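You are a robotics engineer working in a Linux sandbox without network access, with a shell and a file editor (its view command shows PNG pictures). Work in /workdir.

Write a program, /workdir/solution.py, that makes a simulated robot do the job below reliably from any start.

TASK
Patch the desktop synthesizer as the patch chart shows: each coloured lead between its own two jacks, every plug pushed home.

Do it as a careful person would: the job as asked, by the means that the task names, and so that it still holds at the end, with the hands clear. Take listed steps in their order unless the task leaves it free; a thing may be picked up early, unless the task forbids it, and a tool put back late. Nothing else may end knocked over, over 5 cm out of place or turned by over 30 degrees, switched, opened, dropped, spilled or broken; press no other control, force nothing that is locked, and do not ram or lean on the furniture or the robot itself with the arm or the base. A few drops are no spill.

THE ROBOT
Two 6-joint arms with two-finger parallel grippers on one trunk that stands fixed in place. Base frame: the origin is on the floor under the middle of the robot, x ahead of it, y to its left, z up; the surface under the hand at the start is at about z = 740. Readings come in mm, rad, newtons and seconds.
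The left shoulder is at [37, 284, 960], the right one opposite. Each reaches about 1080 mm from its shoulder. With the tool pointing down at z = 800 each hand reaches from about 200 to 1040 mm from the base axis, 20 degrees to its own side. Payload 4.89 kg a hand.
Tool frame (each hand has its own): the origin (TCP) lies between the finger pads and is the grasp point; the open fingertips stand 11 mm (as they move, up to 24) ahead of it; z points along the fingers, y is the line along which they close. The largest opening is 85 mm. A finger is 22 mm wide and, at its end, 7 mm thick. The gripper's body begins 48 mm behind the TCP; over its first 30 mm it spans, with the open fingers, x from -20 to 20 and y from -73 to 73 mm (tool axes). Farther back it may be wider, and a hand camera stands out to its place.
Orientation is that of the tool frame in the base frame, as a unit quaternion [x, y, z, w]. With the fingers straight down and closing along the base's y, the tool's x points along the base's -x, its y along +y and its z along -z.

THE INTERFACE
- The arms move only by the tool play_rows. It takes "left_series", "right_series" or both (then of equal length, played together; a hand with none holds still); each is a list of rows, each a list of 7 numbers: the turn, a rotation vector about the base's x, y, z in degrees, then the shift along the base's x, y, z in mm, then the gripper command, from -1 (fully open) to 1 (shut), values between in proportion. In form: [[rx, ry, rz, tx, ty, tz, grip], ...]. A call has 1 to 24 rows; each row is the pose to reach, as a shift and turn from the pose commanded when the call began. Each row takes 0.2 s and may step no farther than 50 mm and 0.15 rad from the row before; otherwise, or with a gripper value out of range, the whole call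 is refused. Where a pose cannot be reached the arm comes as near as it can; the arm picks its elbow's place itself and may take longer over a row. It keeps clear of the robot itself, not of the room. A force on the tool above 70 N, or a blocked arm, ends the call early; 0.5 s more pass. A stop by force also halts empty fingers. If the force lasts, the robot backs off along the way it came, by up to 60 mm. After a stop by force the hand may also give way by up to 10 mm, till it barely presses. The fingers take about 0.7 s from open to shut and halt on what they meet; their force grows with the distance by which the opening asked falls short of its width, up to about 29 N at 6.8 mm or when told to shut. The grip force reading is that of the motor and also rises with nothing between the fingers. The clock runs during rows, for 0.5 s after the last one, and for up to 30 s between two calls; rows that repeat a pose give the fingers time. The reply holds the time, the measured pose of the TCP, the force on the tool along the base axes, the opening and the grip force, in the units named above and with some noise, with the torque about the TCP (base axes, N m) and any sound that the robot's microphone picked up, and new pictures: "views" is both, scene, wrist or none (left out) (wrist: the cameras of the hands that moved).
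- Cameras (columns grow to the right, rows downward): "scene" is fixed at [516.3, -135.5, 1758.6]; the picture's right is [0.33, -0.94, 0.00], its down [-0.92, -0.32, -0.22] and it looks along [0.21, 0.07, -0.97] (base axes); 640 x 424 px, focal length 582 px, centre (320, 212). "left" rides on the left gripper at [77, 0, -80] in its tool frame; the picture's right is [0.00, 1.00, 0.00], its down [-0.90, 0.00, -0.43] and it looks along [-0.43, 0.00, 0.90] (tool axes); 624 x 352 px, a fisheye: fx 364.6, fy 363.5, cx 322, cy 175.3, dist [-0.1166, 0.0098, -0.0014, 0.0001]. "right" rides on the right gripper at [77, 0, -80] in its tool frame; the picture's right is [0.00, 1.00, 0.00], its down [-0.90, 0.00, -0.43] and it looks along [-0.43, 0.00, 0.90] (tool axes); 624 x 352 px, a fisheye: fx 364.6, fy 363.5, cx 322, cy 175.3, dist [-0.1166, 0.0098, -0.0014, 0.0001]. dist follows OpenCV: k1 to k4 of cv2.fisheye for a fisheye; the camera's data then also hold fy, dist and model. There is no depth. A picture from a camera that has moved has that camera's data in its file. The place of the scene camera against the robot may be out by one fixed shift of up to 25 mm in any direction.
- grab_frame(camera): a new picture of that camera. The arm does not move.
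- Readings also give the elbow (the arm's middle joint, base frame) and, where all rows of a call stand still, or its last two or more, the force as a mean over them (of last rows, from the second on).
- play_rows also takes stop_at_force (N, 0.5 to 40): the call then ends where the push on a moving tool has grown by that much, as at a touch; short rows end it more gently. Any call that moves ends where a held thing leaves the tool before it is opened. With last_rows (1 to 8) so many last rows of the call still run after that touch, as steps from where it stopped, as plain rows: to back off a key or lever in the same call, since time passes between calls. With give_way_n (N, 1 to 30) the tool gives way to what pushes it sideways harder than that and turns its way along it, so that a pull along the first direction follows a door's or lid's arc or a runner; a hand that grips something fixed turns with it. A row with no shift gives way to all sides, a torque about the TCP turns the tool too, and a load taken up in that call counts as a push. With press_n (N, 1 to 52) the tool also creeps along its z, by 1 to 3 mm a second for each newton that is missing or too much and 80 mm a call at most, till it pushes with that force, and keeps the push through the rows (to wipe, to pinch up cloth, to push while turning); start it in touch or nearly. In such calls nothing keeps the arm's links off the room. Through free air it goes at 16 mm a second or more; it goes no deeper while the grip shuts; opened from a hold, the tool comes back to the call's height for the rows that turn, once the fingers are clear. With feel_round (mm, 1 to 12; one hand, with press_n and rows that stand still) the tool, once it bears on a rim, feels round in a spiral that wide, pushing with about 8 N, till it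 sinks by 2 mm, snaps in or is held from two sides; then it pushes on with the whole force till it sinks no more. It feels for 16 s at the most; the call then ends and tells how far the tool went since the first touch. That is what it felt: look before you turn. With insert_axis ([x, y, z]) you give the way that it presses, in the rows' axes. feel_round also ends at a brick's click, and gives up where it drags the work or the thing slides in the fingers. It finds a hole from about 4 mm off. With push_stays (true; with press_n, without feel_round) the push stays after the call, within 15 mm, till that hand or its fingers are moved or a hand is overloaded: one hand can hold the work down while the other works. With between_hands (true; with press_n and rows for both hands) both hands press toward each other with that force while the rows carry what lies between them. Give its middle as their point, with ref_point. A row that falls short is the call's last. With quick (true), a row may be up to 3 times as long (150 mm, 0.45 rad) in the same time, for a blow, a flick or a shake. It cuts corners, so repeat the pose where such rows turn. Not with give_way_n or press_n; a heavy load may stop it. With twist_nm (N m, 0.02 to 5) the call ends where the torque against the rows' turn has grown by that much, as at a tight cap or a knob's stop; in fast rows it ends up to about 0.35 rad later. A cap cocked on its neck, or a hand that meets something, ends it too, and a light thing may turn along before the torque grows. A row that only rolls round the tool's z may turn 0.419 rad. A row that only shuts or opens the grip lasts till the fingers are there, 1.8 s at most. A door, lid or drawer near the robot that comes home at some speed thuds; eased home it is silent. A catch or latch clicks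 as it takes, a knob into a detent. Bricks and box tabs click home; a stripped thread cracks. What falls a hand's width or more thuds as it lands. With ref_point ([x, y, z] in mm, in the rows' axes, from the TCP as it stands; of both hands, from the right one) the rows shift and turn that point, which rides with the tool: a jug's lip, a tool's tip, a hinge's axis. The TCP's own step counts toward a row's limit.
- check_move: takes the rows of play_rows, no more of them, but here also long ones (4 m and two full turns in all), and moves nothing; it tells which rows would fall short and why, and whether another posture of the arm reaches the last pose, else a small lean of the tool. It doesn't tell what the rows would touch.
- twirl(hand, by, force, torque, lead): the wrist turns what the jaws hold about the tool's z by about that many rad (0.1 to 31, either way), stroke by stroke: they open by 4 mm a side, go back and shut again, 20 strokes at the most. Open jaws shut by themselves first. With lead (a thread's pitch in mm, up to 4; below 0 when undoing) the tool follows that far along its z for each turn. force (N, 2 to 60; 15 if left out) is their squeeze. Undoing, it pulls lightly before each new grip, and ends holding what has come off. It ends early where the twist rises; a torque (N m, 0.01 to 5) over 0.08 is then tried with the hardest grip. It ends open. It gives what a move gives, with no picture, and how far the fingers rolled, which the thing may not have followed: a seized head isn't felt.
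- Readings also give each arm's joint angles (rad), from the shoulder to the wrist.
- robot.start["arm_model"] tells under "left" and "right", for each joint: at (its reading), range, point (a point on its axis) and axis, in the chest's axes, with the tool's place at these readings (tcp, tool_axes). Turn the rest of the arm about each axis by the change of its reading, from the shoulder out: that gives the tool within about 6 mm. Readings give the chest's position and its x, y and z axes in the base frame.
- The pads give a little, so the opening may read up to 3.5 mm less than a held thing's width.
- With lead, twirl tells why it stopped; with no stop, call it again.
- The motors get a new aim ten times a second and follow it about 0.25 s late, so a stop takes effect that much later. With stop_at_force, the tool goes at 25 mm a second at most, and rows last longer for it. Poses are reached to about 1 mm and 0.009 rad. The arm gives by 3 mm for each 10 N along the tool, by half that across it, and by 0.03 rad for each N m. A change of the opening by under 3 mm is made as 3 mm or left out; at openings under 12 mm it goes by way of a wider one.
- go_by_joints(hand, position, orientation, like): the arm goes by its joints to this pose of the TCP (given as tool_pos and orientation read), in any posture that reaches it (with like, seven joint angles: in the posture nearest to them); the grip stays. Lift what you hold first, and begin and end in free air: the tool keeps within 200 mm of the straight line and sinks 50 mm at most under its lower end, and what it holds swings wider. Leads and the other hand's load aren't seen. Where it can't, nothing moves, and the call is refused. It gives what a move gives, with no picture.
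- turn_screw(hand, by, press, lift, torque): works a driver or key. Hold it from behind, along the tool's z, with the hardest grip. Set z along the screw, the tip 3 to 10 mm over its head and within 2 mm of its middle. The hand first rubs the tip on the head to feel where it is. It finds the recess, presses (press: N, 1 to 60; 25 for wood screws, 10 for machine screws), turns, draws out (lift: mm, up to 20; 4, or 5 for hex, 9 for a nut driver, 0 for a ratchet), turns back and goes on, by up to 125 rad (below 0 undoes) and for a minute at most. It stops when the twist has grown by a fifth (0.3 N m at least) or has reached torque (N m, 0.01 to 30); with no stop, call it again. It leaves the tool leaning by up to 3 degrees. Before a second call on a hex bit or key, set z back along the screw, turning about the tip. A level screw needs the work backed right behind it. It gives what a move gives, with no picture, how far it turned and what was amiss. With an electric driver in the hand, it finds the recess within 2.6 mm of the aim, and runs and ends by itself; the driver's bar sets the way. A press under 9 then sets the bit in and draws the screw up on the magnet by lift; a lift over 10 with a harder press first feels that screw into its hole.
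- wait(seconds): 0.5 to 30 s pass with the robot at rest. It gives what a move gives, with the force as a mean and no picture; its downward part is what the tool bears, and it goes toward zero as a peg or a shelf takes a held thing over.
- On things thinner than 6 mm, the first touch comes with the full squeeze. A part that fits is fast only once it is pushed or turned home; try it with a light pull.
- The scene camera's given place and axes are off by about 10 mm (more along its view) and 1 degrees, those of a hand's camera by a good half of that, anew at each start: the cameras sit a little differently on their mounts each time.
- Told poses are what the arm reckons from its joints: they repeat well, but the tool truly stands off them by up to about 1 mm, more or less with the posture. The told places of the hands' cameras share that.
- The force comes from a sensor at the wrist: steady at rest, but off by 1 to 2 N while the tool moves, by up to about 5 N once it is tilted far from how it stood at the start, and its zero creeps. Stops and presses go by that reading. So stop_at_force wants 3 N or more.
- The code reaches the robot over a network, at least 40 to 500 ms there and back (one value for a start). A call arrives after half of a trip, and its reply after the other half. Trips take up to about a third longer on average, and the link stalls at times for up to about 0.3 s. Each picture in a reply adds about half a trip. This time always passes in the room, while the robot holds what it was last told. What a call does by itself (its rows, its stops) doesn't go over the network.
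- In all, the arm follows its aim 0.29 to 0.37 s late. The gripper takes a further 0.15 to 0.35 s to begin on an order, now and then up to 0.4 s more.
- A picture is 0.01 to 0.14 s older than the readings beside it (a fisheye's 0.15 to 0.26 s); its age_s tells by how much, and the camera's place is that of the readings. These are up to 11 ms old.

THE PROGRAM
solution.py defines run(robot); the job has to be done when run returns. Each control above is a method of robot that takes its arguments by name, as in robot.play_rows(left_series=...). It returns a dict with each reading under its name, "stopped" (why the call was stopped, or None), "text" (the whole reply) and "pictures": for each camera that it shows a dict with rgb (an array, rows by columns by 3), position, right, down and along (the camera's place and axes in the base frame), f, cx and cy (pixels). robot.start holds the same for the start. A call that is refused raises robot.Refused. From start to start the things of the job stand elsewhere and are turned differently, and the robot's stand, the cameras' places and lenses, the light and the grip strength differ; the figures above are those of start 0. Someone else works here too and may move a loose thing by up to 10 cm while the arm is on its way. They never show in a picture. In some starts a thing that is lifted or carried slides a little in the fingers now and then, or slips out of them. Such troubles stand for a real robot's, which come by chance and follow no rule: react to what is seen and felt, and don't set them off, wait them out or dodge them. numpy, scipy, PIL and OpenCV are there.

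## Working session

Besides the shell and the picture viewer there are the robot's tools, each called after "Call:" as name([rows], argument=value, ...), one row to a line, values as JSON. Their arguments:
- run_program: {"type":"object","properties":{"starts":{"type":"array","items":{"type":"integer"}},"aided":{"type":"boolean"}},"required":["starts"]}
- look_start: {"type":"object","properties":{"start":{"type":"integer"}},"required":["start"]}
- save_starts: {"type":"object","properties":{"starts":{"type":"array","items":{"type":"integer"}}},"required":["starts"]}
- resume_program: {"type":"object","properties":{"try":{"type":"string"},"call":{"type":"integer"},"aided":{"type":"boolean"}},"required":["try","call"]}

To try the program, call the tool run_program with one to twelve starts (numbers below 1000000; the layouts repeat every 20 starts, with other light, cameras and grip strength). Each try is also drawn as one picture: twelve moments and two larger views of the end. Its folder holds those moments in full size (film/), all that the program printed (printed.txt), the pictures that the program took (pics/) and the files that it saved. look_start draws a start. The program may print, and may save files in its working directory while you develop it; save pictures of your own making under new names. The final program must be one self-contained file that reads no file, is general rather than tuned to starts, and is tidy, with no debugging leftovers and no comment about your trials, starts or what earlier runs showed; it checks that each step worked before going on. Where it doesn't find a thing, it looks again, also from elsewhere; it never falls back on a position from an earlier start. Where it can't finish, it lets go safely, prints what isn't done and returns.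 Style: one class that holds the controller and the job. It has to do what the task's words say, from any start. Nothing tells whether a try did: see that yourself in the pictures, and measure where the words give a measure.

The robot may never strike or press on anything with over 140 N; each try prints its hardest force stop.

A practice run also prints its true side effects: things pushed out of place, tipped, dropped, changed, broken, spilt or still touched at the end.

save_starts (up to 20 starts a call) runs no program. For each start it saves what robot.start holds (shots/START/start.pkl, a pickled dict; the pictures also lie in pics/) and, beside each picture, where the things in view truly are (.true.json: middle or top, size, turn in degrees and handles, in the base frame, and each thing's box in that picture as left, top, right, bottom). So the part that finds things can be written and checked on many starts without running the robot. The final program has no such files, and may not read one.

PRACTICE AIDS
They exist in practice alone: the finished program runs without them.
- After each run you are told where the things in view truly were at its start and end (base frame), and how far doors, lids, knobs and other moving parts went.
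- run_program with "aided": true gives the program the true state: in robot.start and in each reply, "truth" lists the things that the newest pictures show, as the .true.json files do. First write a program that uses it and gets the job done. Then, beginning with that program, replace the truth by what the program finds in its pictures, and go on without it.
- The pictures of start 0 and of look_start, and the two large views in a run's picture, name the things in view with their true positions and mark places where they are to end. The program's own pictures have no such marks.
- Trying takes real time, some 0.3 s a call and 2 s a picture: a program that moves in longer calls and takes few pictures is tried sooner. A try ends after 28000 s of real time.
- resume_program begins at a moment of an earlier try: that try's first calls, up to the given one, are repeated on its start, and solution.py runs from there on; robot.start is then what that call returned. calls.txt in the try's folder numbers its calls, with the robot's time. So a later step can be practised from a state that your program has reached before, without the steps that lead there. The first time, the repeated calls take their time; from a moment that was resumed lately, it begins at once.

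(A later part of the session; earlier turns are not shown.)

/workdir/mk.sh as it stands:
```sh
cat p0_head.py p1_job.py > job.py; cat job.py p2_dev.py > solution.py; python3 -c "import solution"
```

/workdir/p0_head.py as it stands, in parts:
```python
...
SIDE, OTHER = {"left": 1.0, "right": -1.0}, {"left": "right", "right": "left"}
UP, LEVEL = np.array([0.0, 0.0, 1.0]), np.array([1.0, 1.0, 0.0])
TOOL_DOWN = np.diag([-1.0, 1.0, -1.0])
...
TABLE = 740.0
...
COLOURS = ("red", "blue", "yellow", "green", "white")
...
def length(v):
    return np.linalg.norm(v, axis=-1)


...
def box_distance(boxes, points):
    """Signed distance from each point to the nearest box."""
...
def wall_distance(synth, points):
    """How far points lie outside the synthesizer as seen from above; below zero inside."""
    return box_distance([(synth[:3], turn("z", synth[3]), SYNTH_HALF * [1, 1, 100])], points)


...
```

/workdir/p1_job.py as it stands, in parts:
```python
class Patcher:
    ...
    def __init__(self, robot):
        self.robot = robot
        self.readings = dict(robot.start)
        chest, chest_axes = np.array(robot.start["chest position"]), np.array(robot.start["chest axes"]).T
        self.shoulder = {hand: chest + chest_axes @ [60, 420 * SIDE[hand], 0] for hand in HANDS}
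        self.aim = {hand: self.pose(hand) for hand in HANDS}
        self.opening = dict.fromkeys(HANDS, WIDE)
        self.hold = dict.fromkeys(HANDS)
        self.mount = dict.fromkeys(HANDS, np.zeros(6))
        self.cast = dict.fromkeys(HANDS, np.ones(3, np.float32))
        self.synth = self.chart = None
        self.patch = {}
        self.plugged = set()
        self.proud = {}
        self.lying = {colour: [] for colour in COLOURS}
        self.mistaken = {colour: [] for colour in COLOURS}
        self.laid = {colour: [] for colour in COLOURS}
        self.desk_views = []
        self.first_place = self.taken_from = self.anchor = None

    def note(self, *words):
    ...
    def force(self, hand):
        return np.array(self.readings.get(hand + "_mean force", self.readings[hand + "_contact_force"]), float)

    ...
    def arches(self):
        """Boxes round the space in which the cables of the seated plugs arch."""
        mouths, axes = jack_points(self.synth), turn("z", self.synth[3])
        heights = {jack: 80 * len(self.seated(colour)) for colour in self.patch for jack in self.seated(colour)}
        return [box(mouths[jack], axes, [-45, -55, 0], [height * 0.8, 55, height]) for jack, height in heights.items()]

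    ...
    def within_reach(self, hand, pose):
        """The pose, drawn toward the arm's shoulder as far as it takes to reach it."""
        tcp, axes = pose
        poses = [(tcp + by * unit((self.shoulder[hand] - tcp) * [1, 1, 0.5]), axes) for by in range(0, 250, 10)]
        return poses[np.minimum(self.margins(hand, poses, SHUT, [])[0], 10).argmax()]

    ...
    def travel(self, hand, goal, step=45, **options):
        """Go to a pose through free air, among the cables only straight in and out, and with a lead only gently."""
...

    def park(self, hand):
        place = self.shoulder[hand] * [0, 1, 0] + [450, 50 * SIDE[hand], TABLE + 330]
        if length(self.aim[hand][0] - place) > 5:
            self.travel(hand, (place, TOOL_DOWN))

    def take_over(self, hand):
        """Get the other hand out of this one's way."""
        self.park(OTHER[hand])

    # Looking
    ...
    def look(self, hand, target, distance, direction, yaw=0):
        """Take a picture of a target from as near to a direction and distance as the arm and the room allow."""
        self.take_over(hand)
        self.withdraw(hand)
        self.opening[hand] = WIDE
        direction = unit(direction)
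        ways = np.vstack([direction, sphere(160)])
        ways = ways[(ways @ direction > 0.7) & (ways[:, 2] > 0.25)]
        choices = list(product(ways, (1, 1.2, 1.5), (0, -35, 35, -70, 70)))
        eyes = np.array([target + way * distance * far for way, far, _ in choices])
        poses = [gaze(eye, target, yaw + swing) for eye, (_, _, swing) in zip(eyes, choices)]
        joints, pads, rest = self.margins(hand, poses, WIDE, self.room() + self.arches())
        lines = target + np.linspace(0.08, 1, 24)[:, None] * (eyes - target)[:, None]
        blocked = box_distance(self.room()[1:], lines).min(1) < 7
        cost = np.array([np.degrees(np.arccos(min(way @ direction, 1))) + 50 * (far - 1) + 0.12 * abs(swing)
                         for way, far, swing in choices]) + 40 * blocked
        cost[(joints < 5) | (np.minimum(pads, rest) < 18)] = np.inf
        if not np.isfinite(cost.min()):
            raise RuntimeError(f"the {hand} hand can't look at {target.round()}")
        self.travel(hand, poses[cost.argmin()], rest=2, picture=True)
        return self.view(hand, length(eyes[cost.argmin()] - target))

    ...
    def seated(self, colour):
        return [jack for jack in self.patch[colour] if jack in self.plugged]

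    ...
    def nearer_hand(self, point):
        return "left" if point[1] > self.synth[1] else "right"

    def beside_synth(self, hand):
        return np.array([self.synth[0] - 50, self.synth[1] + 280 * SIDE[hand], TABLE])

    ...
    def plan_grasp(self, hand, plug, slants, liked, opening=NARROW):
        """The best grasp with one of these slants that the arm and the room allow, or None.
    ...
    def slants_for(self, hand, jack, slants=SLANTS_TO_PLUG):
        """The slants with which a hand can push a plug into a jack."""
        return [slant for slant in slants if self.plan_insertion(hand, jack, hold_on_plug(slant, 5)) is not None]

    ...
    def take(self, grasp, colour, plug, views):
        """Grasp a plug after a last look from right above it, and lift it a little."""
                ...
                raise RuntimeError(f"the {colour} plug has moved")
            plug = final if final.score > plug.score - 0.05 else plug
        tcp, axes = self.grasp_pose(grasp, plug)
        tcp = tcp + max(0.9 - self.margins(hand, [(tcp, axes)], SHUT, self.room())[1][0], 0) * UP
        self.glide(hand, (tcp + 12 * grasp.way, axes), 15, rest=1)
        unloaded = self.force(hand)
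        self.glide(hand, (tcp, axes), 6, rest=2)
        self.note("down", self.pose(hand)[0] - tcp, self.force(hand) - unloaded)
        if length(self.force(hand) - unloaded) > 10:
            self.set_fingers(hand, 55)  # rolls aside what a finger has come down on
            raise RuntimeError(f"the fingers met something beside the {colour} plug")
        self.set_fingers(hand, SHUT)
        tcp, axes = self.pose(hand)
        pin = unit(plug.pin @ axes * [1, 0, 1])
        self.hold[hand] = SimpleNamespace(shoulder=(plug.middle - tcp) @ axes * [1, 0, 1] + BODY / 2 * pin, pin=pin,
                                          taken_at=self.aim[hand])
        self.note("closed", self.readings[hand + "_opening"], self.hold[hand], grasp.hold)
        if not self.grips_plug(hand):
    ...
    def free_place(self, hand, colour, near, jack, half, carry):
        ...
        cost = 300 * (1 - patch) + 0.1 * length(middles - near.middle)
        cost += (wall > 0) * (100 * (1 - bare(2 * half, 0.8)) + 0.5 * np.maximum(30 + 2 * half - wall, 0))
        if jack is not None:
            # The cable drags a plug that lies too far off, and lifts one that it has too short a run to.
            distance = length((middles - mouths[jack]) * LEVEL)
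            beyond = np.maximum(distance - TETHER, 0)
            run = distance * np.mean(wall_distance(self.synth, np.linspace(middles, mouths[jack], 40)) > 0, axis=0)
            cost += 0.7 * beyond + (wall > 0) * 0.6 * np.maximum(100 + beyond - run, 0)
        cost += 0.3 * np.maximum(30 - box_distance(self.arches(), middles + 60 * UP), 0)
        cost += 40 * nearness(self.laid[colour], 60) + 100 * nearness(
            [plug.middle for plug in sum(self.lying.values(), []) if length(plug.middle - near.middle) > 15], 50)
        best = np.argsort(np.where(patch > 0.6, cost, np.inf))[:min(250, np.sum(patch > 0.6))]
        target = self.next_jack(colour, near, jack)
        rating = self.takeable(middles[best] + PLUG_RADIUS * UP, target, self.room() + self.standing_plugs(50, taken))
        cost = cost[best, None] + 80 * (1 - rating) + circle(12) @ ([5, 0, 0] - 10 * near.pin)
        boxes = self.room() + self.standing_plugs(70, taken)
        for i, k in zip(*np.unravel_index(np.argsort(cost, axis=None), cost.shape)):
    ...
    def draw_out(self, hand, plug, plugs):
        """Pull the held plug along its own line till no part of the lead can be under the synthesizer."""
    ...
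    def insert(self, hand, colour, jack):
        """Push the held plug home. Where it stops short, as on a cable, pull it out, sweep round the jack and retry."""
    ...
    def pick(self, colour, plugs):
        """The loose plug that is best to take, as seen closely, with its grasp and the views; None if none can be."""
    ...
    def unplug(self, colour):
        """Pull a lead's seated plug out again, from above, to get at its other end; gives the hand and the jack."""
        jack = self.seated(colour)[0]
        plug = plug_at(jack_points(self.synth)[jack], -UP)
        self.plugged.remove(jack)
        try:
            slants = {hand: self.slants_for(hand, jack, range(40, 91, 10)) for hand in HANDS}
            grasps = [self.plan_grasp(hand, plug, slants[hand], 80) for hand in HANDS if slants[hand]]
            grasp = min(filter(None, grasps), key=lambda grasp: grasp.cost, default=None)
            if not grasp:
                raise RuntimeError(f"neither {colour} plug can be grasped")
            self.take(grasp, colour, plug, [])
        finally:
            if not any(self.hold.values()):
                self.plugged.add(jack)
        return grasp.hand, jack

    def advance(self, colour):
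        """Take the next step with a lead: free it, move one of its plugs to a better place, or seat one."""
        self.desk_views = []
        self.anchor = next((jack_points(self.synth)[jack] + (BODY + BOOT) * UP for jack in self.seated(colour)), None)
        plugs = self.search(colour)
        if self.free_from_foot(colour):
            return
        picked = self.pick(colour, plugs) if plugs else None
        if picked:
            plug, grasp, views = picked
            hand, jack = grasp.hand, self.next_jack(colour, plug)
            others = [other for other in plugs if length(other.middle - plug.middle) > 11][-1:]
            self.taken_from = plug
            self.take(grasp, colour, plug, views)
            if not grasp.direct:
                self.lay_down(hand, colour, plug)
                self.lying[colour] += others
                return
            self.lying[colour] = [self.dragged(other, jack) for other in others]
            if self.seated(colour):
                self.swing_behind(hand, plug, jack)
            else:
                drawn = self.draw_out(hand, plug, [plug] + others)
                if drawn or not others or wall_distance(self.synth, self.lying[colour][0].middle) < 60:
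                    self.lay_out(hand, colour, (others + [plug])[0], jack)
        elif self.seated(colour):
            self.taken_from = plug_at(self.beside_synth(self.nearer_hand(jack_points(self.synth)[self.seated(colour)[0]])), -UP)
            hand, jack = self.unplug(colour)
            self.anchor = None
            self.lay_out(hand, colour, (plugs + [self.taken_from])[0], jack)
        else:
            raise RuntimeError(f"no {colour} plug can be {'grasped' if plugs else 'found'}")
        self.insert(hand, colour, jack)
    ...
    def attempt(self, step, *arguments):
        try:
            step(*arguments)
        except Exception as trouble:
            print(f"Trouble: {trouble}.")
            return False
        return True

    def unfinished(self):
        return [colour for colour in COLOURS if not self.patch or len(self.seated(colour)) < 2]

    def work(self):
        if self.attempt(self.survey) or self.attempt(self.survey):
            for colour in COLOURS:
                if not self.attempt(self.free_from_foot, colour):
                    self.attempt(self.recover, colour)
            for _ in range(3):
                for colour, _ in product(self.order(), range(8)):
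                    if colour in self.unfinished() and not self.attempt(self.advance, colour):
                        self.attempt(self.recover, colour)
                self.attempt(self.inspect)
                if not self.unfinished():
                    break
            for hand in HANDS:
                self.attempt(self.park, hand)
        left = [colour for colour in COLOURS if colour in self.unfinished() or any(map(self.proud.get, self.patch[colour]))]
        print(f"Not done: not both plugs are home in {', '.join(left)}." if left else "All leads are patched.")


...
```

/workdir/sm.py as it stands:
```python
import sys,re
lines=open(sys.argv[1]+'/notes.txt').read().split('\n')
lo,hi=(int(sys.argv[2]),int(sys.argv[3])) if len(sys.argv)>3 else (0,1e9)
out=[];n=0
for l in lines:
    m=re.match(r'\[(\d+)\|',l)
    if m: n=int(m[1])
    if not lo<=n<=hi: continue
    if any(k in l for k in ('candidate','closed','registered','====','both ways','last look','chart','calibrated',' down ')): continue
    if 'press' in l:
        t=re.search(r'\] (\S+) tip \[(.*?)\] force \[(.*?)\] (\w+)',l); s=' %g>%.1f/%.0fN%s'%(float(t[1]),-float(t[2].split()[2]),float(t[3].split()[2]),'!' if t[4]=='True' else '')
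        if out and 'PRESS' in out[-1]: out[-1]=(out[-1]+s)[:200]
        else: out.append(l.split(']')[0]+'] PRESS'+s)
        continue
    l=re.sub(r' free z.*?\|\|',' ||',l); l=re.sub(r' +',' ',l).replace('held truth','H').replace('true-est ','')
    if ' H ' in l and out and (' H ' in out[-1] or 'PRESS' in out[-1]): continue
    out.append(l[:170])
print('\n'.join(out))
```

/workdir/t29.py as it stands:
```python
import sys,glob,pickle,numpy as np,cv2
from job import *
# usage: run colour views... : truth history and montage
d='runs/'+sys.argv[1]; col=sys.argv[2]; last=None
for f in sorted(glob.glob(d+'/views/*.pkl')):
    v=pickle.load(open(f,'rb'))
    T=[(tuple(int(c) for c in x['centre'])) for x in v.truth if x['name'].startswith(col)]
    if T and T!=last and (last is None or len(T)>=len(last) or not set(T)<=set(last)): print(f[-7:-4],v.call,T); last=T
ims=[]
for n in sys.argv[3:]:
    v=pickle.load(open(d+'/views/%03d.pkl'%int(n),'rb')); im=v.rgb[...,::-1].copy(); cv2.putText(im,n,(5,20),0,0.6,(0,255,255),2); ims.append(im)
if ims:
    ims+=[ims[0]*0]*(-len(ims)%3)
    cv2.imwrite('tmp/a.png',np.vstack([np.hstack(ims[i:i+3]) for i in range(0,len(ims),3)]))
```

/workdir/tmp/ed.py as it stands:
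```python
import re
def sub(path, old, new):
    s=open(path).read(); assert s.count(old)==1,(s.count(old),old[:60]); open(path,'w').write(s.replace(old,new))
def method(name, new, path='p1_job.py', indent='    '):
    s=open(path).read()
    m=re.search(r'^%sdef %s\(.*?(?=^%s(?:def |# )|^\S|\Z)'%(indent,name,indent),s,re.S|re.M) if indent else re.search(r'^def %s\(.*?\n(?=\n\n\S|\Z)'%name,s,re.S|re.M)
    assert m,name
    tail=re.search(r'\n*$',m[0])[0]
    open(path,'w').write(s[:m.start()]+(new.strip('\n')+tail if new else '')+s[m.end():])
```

```bash
cd /workdir && echo == 64; python3 sm.py runs/025_start64 385 520 | cut -c1-230; echo == 77; python3 sm.py runs/025_start77 18 290| cut -c1-230; echo == 74; python3 sm.py runs/025_start74 300 440| cut -c1-230
```

```text
== 64
[386|986|v78] insert white (3, 1) yaw 5.46
[386|986|v78] route 0.00 (0, 70)
[390|1009|v78] H whi [ 0.07 -0.17 -1.34] tilt 13 yaw 96.00 est tilt 12.0 open 11.50
[392|1012|v79] PRESS -4>-4.0/-1N 4>0.2/3N 4>0.5/7N
[398|1020|v79] felt [0.19 0.53]
[400|1023|v79] PRESS 7>3.8/4N 7.5>3.8/4N 11>7.6/5N 14.5>8.4/9N 20.5>13.8/11N!
[405|1029|v79] seat z 800.00 tilt 1
[406|1031|v79] PRESS 20.5>13.8/11N
[406|1031|v79] pushed 13.80 True
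[407|1032|v79] PRESS 26.8>13.8/21N
[408|1032|v79] seat z 800.00 tilt 0
[420|1075|v86] examined white mid [698.2 109.4 748.4] head 307 el 0.6 sc 0.81 [0.77 0.81] || whi along 4.8 side -0.6 z 2.5 tilt 90
[420|1075|v86] grasp left slant 33 depth 8 side_z 0.00 cost -6.3
[425|1087|v87] insert white (5, 1) yaw 5.46
[425|1087|v87] route 0.00 (0, 70)
[430|1109|v87] H whi [3.13 0.17 4.82] tilt 174 yaw 96.00 est tilt 6.0 open 11.50
[432|1112|v88] PRESS -4>-4.8/4N
[433|1114|v88] TROUBLE advance the white plug didn't go into its jack
[433|1114|v88] place [668.45 80.69 745.9 ] 270 bare 1.00 rating 1.00 cost -3.38
[434|1122|v88] route 0.00 (0, 70)
[443|1150|v89] relocated [ 810.72 -146.81 789.67 5.46] [ 811.28 -146.02 789.67 5.63] 5
[450|1175|v96] examined white mid [664.1 79.7 748.5] head 72 el 0.3 sc 0.91 [0.89 0.9 ] || whi along -0.4 side 0.1 z 2.5 tilt 89
[450|1175|v96] grasp left slant 33 depth 8 side_z 0.00 cost -6.3
[456|1190|v97] insert white (5, 1) yaw 5.63
[457|1196|v97] route 0.00 (0, 0)
[461|1211|v97] H whi [ 1.78 -0.02 -1.14] tilt 5 yaw -33.00 est tilt 5.8 open 11.50
[463|1214|v98] PRESS -4>-4.2/0N 4>0.3/5N 4>0.2/5N
[469|1222|v98] felt [0.33 0.23]
[471|1225|v98] PRESS 7>-0.0/10N 7>4.3/7N 7.5>4.3/5N 7.5>4.2/5N 11>7.8/5N 11>7.8/5N 11>7.8/4N 14.5>8.7/9N 14.5>8.8/10N 20.5>14.2/11N!
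[483|1240|v98] seat z 800.00 tilt 1
[484|1242|v98] PRESS 20.5>14.2/10N
[484|1242|v98] pushed 14.20 True
[485|1244|v98] PRESS 27.2>14.2/20N
[486|1244|v98] seat z 800.00 tilt 1
[493|1267|v99] relocated [ 811.28 -146.02 789.67 5.63] [ 810.75 -147.32 789.67 5.38] 3
[496|1276|v102] inspected [ 0 1 2 3 6 7 8 9 10 11] [0 0 0 0 2 0 0 0 0 0 0 0 3 3]

== 77
[18|59|v15] surveyed {'red': [array([ 548., -143., 746.]), array([ 551., -103., 746.])], 'blue': [array([685., 332., 746.]), array([694., 293., 746.])], 'yellow': [array(
[18|59|v15] free from foot [ 6.25 256.01 27.24 253.22] [ 0. 35. 0.] [ 41.13 290.89 43.04 287.39]
[36|107|v16] relocated [712.42 27.39 789.01 -7.15] [711.4 27.5 789.01 -7.07] 14
[41|122|v21] examined red mid [ 547.8 -142.7 745.9] head 182 el 0.0 sc 0.81 [0.81 0.79] || red along -1.8 side 0.8 z -0.1 tilt 90
[41|122|v21] grasp right slant 27 depth 5 side_z 0.00 cost -3.3
[46|132|v22] draw 204.40 41
[48|142|v22] place [668.71 -73.01 794.91] 180 bare 1.00 rating 0.92 cost 5.12
[48|142|v22] route 0.00 (0, 0)
[56|178|v22] insert red (1, 0) yaw -7.07
[56|178|v22] route 0.00 (0, 0)
[59|192|v22] H red [-1.93 0.36 0.64] tilt 35 yaw 83.00 est tilt 12.0 open 11.20
[61|195|v23] PRESS -4>-3.5/-1N 4>1.3/4N 4>1.5/3N
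[67|203|v23] felt [1.28 1.48]
[69|206|v23] PRESS 7>0.0/12N 7.04>0.1/12N 7.05>0.0/12N 7.04>0.0/12N 7.04>0.1/13N 7.05>0.1/12N 7.14>0.3/13N 7.34>0.2/12N 7.25>0.2/12N 7.25>0.2/12N 7.24>0.0/12N 7.04>0.1/12N 7.14>0.0/13N 7.04>0.1/11N 7.
[126|282|v23] felt [0.04 0.14]
[126|282|v23] sweep 180 [45 45 45 45 45 45]
[136|318|v23] PRESS 7>-0.1/12N 6.9>0.0/12N 7>0.1/12N 7.1>0.1/12N 7.1>0.0/12N 7.01>-0.1/12N 6.9>0.2/12N 7.2>0.0/11N 7>0.0/11N 7.01>0.1/11N 7.1>0.2/12N 7.2>0.0/12N 7>0.1/12N 7.1>0.1/11N 7.1>0.3/12N 7.3>
[186|385|v23] TROUBLE advance the red plug didn't go into its jack
[187|387|v23] place [ 573.97 -227.53 745.9 ] 150 bare 1.00 rating 1.00 cost -3.90
[187|387|v23] route 0.00 (1, 0)
[196|420|v24] relocated [711.4 27.5 789.01 -7.07] [706.29 30.73 789.01 -9.51] 13
[201|434|v29] examined red mid [ 578.4 -223.4 745.9] head 168 el 0.0 sc 0.84 [0.83 0.83] || red along -1.7 side 0.6 z -0.1 tilt 90
[201|434|v29] grasp right slant 50 depth 5 side_z 0.00 cost -7.8
[206|445|v30] place [669.26 -8.69 794.91] 150 bare 1.00 rating 0.93 cost 15.61
[206|445|v30] route 0.00 (0, 0)
[214|480|v30] insert red (1, 0) yaw -9.51
[214|480|v30] route 0.00 (0, 0)
[217|494|v30] H red [ 1.01 -0.47 -0.85] tilt 2 yaw 92.00 est tilt 0.1 open 11.50
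[219|498|v31] PRESS -4>-3.8/1N 4>-1.4/10N 4>-1.4/8N
[225|505|v31] felt [-1.35 -1.35]
[227|508|v31] PRESS 7>3.9/5N 7.5>4.6/6N 11>7.6/5N 14.5>8.6/11N 14.5>8.7/11N 20.5>13.8/13N!
[233|515|v31] seat z 800.00 tilt 2
[234|517|v31] PRESS 20.5>13.8/12N
[234|517|v31] pushed 13.82 True
[235|518|v31] PRESS 26.82>13.9/23N
[236|518|v31] seat z 800.00 tilt 2
[247|555|v36] examined red mid [683.6 7.9 796.7] head 192 el -5.0 sc 0.87 [0.84 0.86] || red along -0.4 side 0.6 z -0.4 tilt 85
[247|555|v36] grasp left slant 39 depth 8 side_z 0.00 cost -5.6
[253|568|v37] swing [0. 0. 0.]
[254|569|v37] route 0.00 (0, 0)
[257|582|v37] insert red (0, 0) yaw -9.51
[257|582|v37] route 0.00 (0, 0)
[260|593|v37] H red [ 0.68 -0.51 0.91] tilt 3 yaw 129.00 est tilt 0.1 open 11.50
[262|596|v38] PRESS -4>-3.9/0N 4>1.7/5N 4>1.6/5N
[268|604|v38] felt [1.72 1.62]
[270|607|v38] PRESS 7>4.3/5N 7.5>4.6/6N 11>6.9/8N 14.5>8.0/13N 20.5>13.9/13N!
[275|612|v38] seat z 800.00 tilt 2
[276|614|v38] PRESS 20.5>13.9/13N
[276|614|v38] pushed 13.90 True
[277|616|v38] PRESS 26.9>14.0/25N
[278|616|v38] seat z 800.00 tilt 1
[288|648|v43] examined blue mid [694.4 291.4 745.9] head 194 el 0.0 sc 0.82 [0.82 0.79] || blu along -0.2 side 1.1 z -0.1 tilt 90
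[288|648|v43] grasp left slant 50 depth 5 side_z 0.00 cost -7.8
== 74
[302|758|v72] examined green mid [627.1 205. 745.9] head 143 el 0.0 sc 0.88 [0.85 0.88] || gre along -1.7 side -0.2 z -0.1 tilt 90
[302|758|v72] grasp left slant 39 depth 5 side_z 0.00 cost -6.8
[308|772|v73] draw 134.40 27
[310|779|v73] place [ 679.13 -162.78 794.8 ] 150 bare 0.94 rating 1.00 cost 44.47
[310|779|v73] route 0.00 (0, 0)
[319|822|v73] insert green (4, 1) yaw 8.92
[319|822|v73] route 0.00 (1, 70)
[323|840|v73] H gre [ 0.89 0.28 -0.62] tilt 3 yaw 110.00 est tilt 0.2 open 11.20
[325|843|v74] PRESS -4>-3.9/-0N 4>-0.1/7N 4>0.0/8N
[331|851|v74] felt [-0.09 0.01]
[333|854|v74] PRESS 7>4.1/5N 7.5>4.4/6N 11>7.4/7N 11>7.4/7N 11>7.4/6N 14.5>8.7/11N 20.5>14.4/13N!
[340|862|v74] seat z 800.00 tilt 1
[341|864|v74] PRESS 20.5>14.4/13N
[341|864|v74] pushed 14.40 True
[342|865|v74] PRESS 27.4>16.9/21N
[343|865|v74] seat z 800.00 tilt 1
[354|904|v79] examined green mid [ 730.1 -186. 794.8] head 266 el 0.0 sc 0.80 [0.79 0.8 ] || gre along -1.0 side -0.1 z -1.2 tilt 90
[354|904|v79] grasp left slant 80 depth 8 side_z 0.00 cost -9.5
[361|924|v79] TROUBLE advance there is no free place for the green plug
[361|924|v79] TROUBLE lay_down there is no free place for the green plug
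[362|949|v79] route 0.00 (0, 0)
[370|971|v80] relocated [677.67 -56.73 788.9 8.92] [677.38 -57.1 788.9 9.29] 7
[376|994|v85] examined green mid [ 625. -107.6 806.4] head 209 el -89.1 sc 0.81 [0.82 0.78] || gre along 0.6 side -0.0 z -0.6 tilt 0
[376|994|v85] grasp right slant 50 depth 8 side_z 0.00 cost -9.1
[382|1007|v86] place [ 683.83 -375.23 745.9 ] 240 bare 1.00 rating 1.00 cost 7.89
[383|1012|v86] route 0.00 (1, 0)
[391|1046|v86] insert green (5, 0) yaw 9.29
[391|1046|v86] route 0.00 (0, 70)
[394|1058|v86] H gre [-0.44 0.58 0.99] tilt 1 yaw 90.00 est tilt 0.3 open 11.20
[396|1062|v87] PRESS -4>-4.2/-0N 4>-0.1/7N 4>-0.2/9N
[402|1069|v87] felt [-0.14 -0.24]
[404|1072|v87] PRESS 7>4.2/5N 7.5>4.2/5N 7.5>4.3/6N 11>7.7/6N 14.5>8.8/11N 14.5>8.8/11N 14.5>8.7/10N 20.5>13.9/12N!
[412|1082|v87] seat z 800.00 tilt 1
[413|1083|v87] PRESS 20.5>13.9/12N
[413|1083|v87] pushed 13.92 True
[414|1085|v87] PRESS 26.92>14.1/24N
[415|1085|v87] seat z 800.00 tilt 0
[425|1117|v92] examined green mid [ 707.3 -384.1 747.1] head 268 el -16.9 sc 0.90 [0.89 0.88] || gre along 0.5 side -0.7 z -1.5 tilt 74
[425|1117|v92] grasp right slant 50 depth 8 side_z 0.00 cost -9.2
[430|1129|v93] swing [0. 0. 0.]
[430|1129|v93] route 0.00 (0, 0)
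[434|1147|v93] insert green (4, 1) yaw 9.29
[434|1147|v93] route 0.00 (1, 0)
[437|1161|v93] H gre [-0.51 -0.21 -0.09] tilt 2 yaw -39.00 est tilt 0.3 open 11.60
[439|1165|v94] PRESS -4>-4.7/1N
```

```bash
cd /workdir && python3 t29.py 025_start68 white 38 39 42 44 45 46 | head -20; python3 sm.py runs/025_start68 110 215 | grep -v PRESS | cut -c1-150
```

```text
001 2 [(810, 193, 742), (706, 227, 746), (688, 191, 746)]
036 130 [(708, 133, 751), (662, 249, 746), (615, 190, 747)]
043 169 [(717, 51, 811), (714, 127, 748), (663, 150, 748)]
044 200 [(463, 280, 4), (578, 280, 6), (515, 203, 7)]
[120|348|v34] examined blue mid [792. 168.9 745.9] head 181 el 0.0 sc 0.85 [0.86 0.81] || blu along -1.0 side 0.1 z -0.1 tilt 90
[120|348|v34] grasp left slant 27 depth 5 side_z 0.00 cost -2.7
[126|362|v35] insert blue (3, 0) yaw 8.36
[126|362|v35] route -3.98 (0, 150)
[130|384|v35] H blu [-0.67 -0.48 -1.97] tilt 13 yaw 98.00 est tilt 12.0 open 11.50
[138|397|v36] felt [ 0. -0.2]
[145|407|v36] seat z 800.00 tilt 0
[146|409|v36] pushed 13.91 True
[148|411|v36] seat z 800.00 tilt 0
[158|450|v41] examined blue mid [724.9 121.9 749.1] head 153 el -6.4 sc 0.86 [0.82 0.88] || blu along -1.3 side -0.3 z 1.8 tilt 82
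[158|450|v41] grasp left slant 39 depth 5 side_z -0.21 cost -4.7
[164|464|v42] insert blue (0, 1) yaw 8.36
[165|469|v42] route 0.00 (0, 70)
[169|481|v42] H blu [ 2.27 0.27 -1.19] tilt 2 yaw -145.00 est tilt 0.2 open 11.50
[177|494|v43] felt [0.35 0.56]
[190|514|v43] seat z 800.00 tilt 1
[191|516|v43] pushed 13.73 True
[193|518|v43] seat z 800.00 tilt 0
[204|558|v48] examined yellow mid [ 806.3 -373.4 745.9] head 187 el 0.0 sc 0.85 [0.86 0.8 ] || yel along -1.2 side 0.8 z -0.1 tilt 90
[204|558|v48] grasp right slant 27 depth 5 side_z 0.00 cost -3.7
[209|570|v49] insert yellow (4, 0) yaw 8.36
[209|570|v49] route 0.00 (1, 0)
[213|588|v49] H yel [ 0.59 0.71 -1.46] tilt 14 yaw 99.00 est tilt 12.1 open 11.50
```

View /workdir/tmp/a.png

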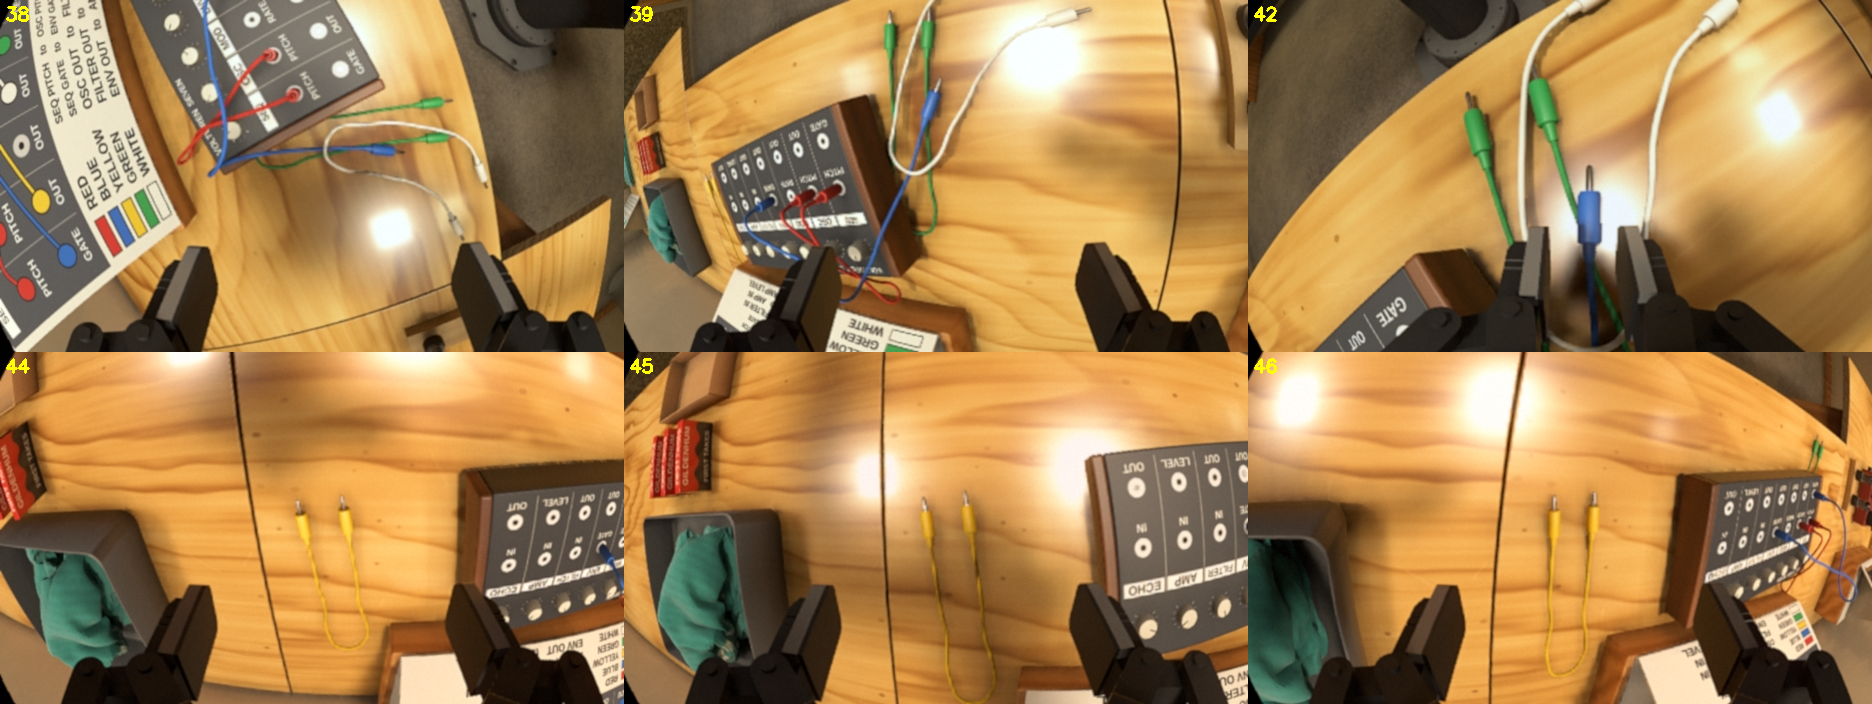

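```bash
cd /workdir && cp p0_head.py tmp/p0_v7.py && cp p1_job.py tmp/p1_v7.py && cat > tmp/e11.py <<'EOF'
import sys; sys.path.insert(0,'tmp')
from ed import *
P='p1_job.py'
method('park','''
    def park(self, hand):
        """Put the hand aside. It first points down over the desk, so as to carry off no lead that hangs on it."""
        place = self.shoulder[hand] * [0, 1, 0] + [450, 50 * SIDE[hand], TABLE + 330]
        if length(self.aim[hand][0] - place) > 5:
            if self.plugged:
                self.travel(hand, self.within_reach(hand, (self.beside_synth(hand) + 290 * UP, TOOL_DOWN)), rest=3)
            self.travel(hand, (place, TOOL_DOWN))
''')
sub(P,"""        ways = ways[(ways @ direction > 0.7) & (ways[:, 2] > 0.25)]
        choices = list(product(ways, (1, 1.2, 1.5), (0, -35, 35, -70, 70)))
""","""        choices = list(product(ways[ways[:, 2] > 0.25], (1, 1.2, 1.5, 2), (0, -35, 35, -70, 70)))
""")
sub(P,"""        if length(self.force(hand) - unloaded) > 10:
""","""        if length(self.force(hand) - unloaded) > 4:
""")
sub(P,"""self.slants_for(hand, jack, range(40, 91, 10))""","""self.slants_for(hand, jack, range(40, 71, 10))""")
sub(P,"""self.plan_grasp(hand, plug, slants[hand], 80)""","""self.plan_grasp(hand, plug, slants[hand], 50)""")
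sub(P,"""        cost += 0.3 * np.maximum(30 - box_distance(self.arches()""","""        cost += (wall < 0) * 0.3 * np.maximum(abs((middles - self.synth[:3] + 45 * axes[:, 0]) @ axes) - [15, 60, 0], 0).sum(1)
        cost += 0.3 * np.maximum(30 - box_distance(self.arches()""")
sub(P,"""                drawn = self.draw_out(hand, plug, [plug] + others)
                if drawn or not others or wall_distance(self.synth, self.lying[colour][0].middle) < 60:
""","""                drawn = self.draw_out(hand, plug, [plug] + others)
                if drawn or crowded or not others or wall_distance(self.synth, self.lying[colour][0].middle) < 60:
""")
sub(P,"""            self.taken_from = plug
            self.take(grasp""","""            crowded = any(self.nearer_hand(other.middle) == self.nearer_hand(plug.middle)
                          for name in COLOURS if name != colour for other in self.lying[name])
            self.taken_from = plug
            self.take(grasp""")
sub(P,"""        picked = self.pick(colour, plugs) if plugs else None
""","""        stuck = self.seated(colour) and self.failures % 4 == 3
        picked = self.pick(colour, plugs) if plugs and not stuck else None
""")
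sub(P,"""                    if colour in self.unfinished() and not self.attempt(self.advance, colour):
                        self.attempt(self.recover, colour)
""","""                    if colour in self.unfinished():
                        self.failures = 0 if self.attempt(self.advance, colour) else self.failures + 1
                        if self.failures:
                            self.attempt(self.recover, colour)
""")
sub(P,"""        self.desk_views = []
        self.first_place =""","""        self.desk_views = []
        self.failures = 0
        self.first_place =""")
EOF
python3 tmp/e11.py && sh mk.sh && cat dry.py
```

```text
"""kinematic dry run of the planning on all layouts"""
from job import *
import pickle,sys,traceback
from plan_view import things
np.set_printoptions(precision=0,suppress=True,linewidth=200)
class Fake:
    class Refused(Exception): pass
    def __init__(s,k):
        s.start=pickle.load(open(f'shots/{k}/start.pkl','rb')); s.r=dict(s.start); s.t=0
    def play_rows(s,**k):
        r=dict(s.r); s.t+=0.7
        for h in HANDS:
            rows=k.get(h+'_series')
            if not rows: continue
            a=np.array([[0]*7]+rows,float); assert len(rows)<=24
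            d=length(np.diff(a[:,3:6],axis=0)); assert d.max()<=50
            R=Rotation.from_rotvec(np.radians(a[:,:3])); assert (R[1:]*R[:-1].inv()).magnitude().max()<=0.15
            s.t+=np.maximum(0.2,d/25 if 'stop_at_force' in k else 0).sum() if 'stop_at_force' in k else 0.2*len(rows)
            r[h+'_tool_pos']=np.array(r[h+'_tool_pos'])+a[-1,3:6]; r[h+'_orientation']=(R[-1]*Rotation.from_quat(r[h+'_orientation'])).as_quat()
            r[h+'_opening']=max((1-a[-1,6])*42.5,11.5)
        r['stopped']=None; r['text']='snap'; s.r=r; return r
class Dry(Patcher):
    def __init__(s,k):
        super().__init__(Fake(k)); s.k=k; s.log=[]
        s.true={c:[plug_at(np.array(x['centre'])+10*p,p,score=.9,credit=.9) for x in things(k) if x['name']==c+' mini plug' for p in [turn('z',x['yaw']+90)[:,0]]] for c in COLOURS}
    def note(s,*w):
        if w[0].strip() in('route',):
            if w[1]<-3: s.log.append('route%.0f%s'%(w[1],w[2]))
            else: s.log.append('%d/%d'%w[2])
        if w[0]=='place': s.log.append('place%s@%d r%.1f c%.0f'%(((w[1]-s.synth[:3])@turn('z',s.synth[3]))[:2].round().astype(int),w[2],w[6],w[8]))
        if w[0]=='swing': s.log.append('swing%d'%length(w[1]))
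        if w[0]=='insert': s.log.append('%s y%d'%(w[2],w[4]-s.synth[3]))
        if w[0] in('draw','free from foot'): s.log.append(w[0])
        if w[0]=='grasp': s.log.append('%s%d%s'%(w[1].hand[0],w[1].slant,'' if w[1].direct else 'MOVE'))
    def view(s,hand,d): return None
    def survey(s):
        s.synth=s.locate_synth(); s.chart=np.array([round((s.synth[0]+145)/50)*50+3,round(s.synth[1]/50)*50,0.]); s.first_place=s.synth[:3]
        s.patch=dict(red=[0,2],blue=[1,6],yellow=[3,8],green=[9,10],white=[7,11]); s.lying=dict(s.true)
    def search(s,c):
        s.log.append('\n   '+c); s.overview(np.mean([p.middle for p in s.lying[c]],0)); s.desk_views=[None]; s.side=SIDE[s.nearer_hand(s.lying[c][0].middle)]
        for p in s.lying[c]: p.score=.9
        return s.lying[c]
    def examine(s,hand,c,plug):
        above=unit(UP+[-.3,0,0]); across=unit(np.cross(plug.pin,above))
        for side in(-1,1): s.look(hand,plug.middle,190,above+.8*side*across+.3*UP)
        return plug,[]
    def look_at_synth(s,hand): s.look(hand,s.jack_field(),260,[-.25,0,1],s.synth[3])
    def force(s,h):
        hold=s.hold[h]
        if hold is None: return np.zeros(3)
        t,a=s.pose(h); return UP*2*max(s.synth[2]-(t+a@hold.shoulder)[2],0)*(abs((a@hold.pin)[2])>0.99)
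    def insert(s,hand,colour,jack):
        site=s.approach(hand,colour,jack); s.glide(hand,pin_pose(site,14),4); s.plugged.add(jack); s.let_go(hand)
    def register(s,v,j): return jack_points(s.synth)[j]
    def move_synth(s,by,end): s.synth=s.synth+[*by,0]
    def inspect(s):
        hand="left" if s.synth[1]>0 else "right"; s.look_at_synth(hand)
        for y in(-.5,0,.5): s.look(hand,s.jack_field(),260,turn('z',s.synth[3])@[-.7,y,.65],s.synth[3])
    def attempt(s,step,*a):
        step(*a); return True
import job
def run(k):
    d=Dry(k); x0,y0=d.locate_synth()[:2]
    job.open_desk=lambda v,c:None; job.project=lambda v,p,o=project: p if v is None else o(v,p); job.sample=lambda im,p,*a,o=sample: ((p[...,0]>x0-240)&(p[...,0]<x0+100)&((p[...,1]-y0)*d.side>-190))*1. if im is None else o(im,p,*a)
    job.print=lambda *a:None; job.finger_offset=lambda *a:0.
    try: d.work(); r='ok'
    except Exception as e: r='FAIL '+traceback.format_exc()[-500:]
    return '%d %s t=%.0f %s'%(k,r,d.robot.t,' '.join(d.log) if V or r!='ok' else ' '.join(x for x in d.log if any(w in x for w in('route','MOVE','place','foot','swing'))))
V='-v' in sys.argv
if __name__=='__main__':
    from multiprocessing import Pool
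    ks=[int(a) for a in sys.argv[1:] if a!='-v'] or range(20)
    with Pool(4,maxtasksperchild=1) as P:
        for r in P.imap(run,ks): print(r)
```

```bash
cd /workdir && time OMP_NUM_THREADS=1 timeout 570 python3 dry.py 2>&1 | cut -c1-330
```

```text
0 ok t=775 place[-30 -60]@150 r0.9 c13 swing0 place[  0 255]@210 r0.9 c28 swing0 place[-120  240]@210 r1.0 c45 swing0
1 ok t=772 place[-30 -60]@150 r0.9 c10 swing0 place[-45 270]@180 r1.0 c22 swing0 place[-120  240]@210 r1.0 c51 swing0 route-3(110, 0)
2 ok t=789 place[-30 -60]@150 r1.0 c5 swing0 place[-15 270]@180 r1.0 c27 place[ -75 -285]@180 r1.0 c-6 swing0 place[ -15 -105]@150 r1.0 c66
3 ok t=771 place[-30 -75]@180 r1.0 c5 swing0 place[-60 270]@180 r1.0 c27 swing0 place[-120  240]@240 r1.0 c49 swing0
4 ok t=763 place[-30 -60]@120 r0.9 c20 swing0 place[-60 255]@240 r1.0 c22 swing0 place[-120  240]@210 r1.0 c40 swing0 route-4(1, 150)
5 ok t=883 place[-30 -60]@150 r0.8 c21 swing0 l10MOVE place[-90 345]@150 r1.0 c-1 place[-30 255]@210 r0.8 c28 place[-120 -270]@180 r1.0 c-3 swing0 place[-135  255]@210 r1.0 c38 swing0 l10MOVE place[-90 360]@150 r1.0 c-3
6 ok t=766 place[-30 -60]@120 r1.0 c12 swing0 place[-90 270]@180 r1.0 c31 swing0 place[-150  195]@240 r1.0 c39 swing0
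7 ok t=771 free from foot place[-30 -60]@120 r1.0 c8 swing0 place[-30 255]@210 r0.9 c26 swing0 place[-150  195]@240 r1.0 c36 swing0
8 ok t=776 place[-30 -60]@120 r0.9 c21 swing0 place[-30 255]@210 r0.9 c18 swing0 place[-120  255]@210 r1.0 c43 swing0
9 ok t=775 free from foot place[-45 -60]@150 r0.9 c13 swing0 place[-165  255]@210 r1.0 c26 swing0 place[-165  195]@210 r0.9 c33 swing0
10 ok t=781 place[-30 -60]@180 r1.0 c3 swing0 place[-30 -75]@150 r1.0 c29 swing0 swing0 place[-120  240]@210 r1.0 c43 swing0
11 ok t=812 place[-30 -60]@180 r1.0 c2 swing0 place[ 15 270]@210 r1.0 c20 place[ -75 -270]@180 r1.0 c-5 swing0 place[-120  240]@210 r1.0 c60 swing0 route-3(50, 150)
12 ok t=762 place[-30 -60]@120 r1.0 c9 swing0 place[-150  225]@210 r1.0 c36 swing0 place[-150  240]@210 r1.0 c36 swing0
13 ok t=813 place[-30 -60]@120 r0.9 c22 swing0 l10MOVE place[-30 330]@180 r1.0 c-4 place[  0 270]@210 r0.9 c25 swing0 place[-60 255]@210 r1.0 c70 swing0
14 ok t=794 place[-30 -30]@150 r1.0 c7 swing0 place[-30 -75]@150 r0.9 c31 swing0 swing0 place[-120  240]@210 r1.0 c65 swing0
15 ok t=856 r10MOVE place[-45 -60]@210 r1.0 c-2 place[-30   0]@150 r1.0 c11 swing0 place[-165  195]@240 r1.0 c20 swing0 place[-165  195]@240 r1.0 c41 swing0 l10MOVE place[-60 330]@150 r1.0 c-3
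16 ok t=794 place[-45 -75]@180 r1.0 c4 swing0 place[-150  225]@240 r1.0 c32 place[ -60 -270]@180 r1.0 c-4 swing0 place[-150  195]@240 r1.0 c44 swing0
17 ok t=778 place[-30 -60]@180 r0.9 c6 swing0 place[-165  195]@210 r0.9 c32 swing0 place[-165  180]@240 r1.0 c34 swing0
18 ok t=805 place[-30 -60]@90 r1.0 c19 swing0 l10MOVE place[-90 315]@180 r0.8 c6 place[-30 -75]@120 r0.9 c43 swing0 swing0 place[-135  210]@240 r1.0 c41 swing0
19 ok t=766 place[-30 -60]@150 r0.9 c15 swing0 place[-180  195]@240 r1.0 c17 swing0 place[-180  180]@240 r1.0 c25 swing0
real	8m59.949s
user	16m32.312s
sys	0m26.095s
```

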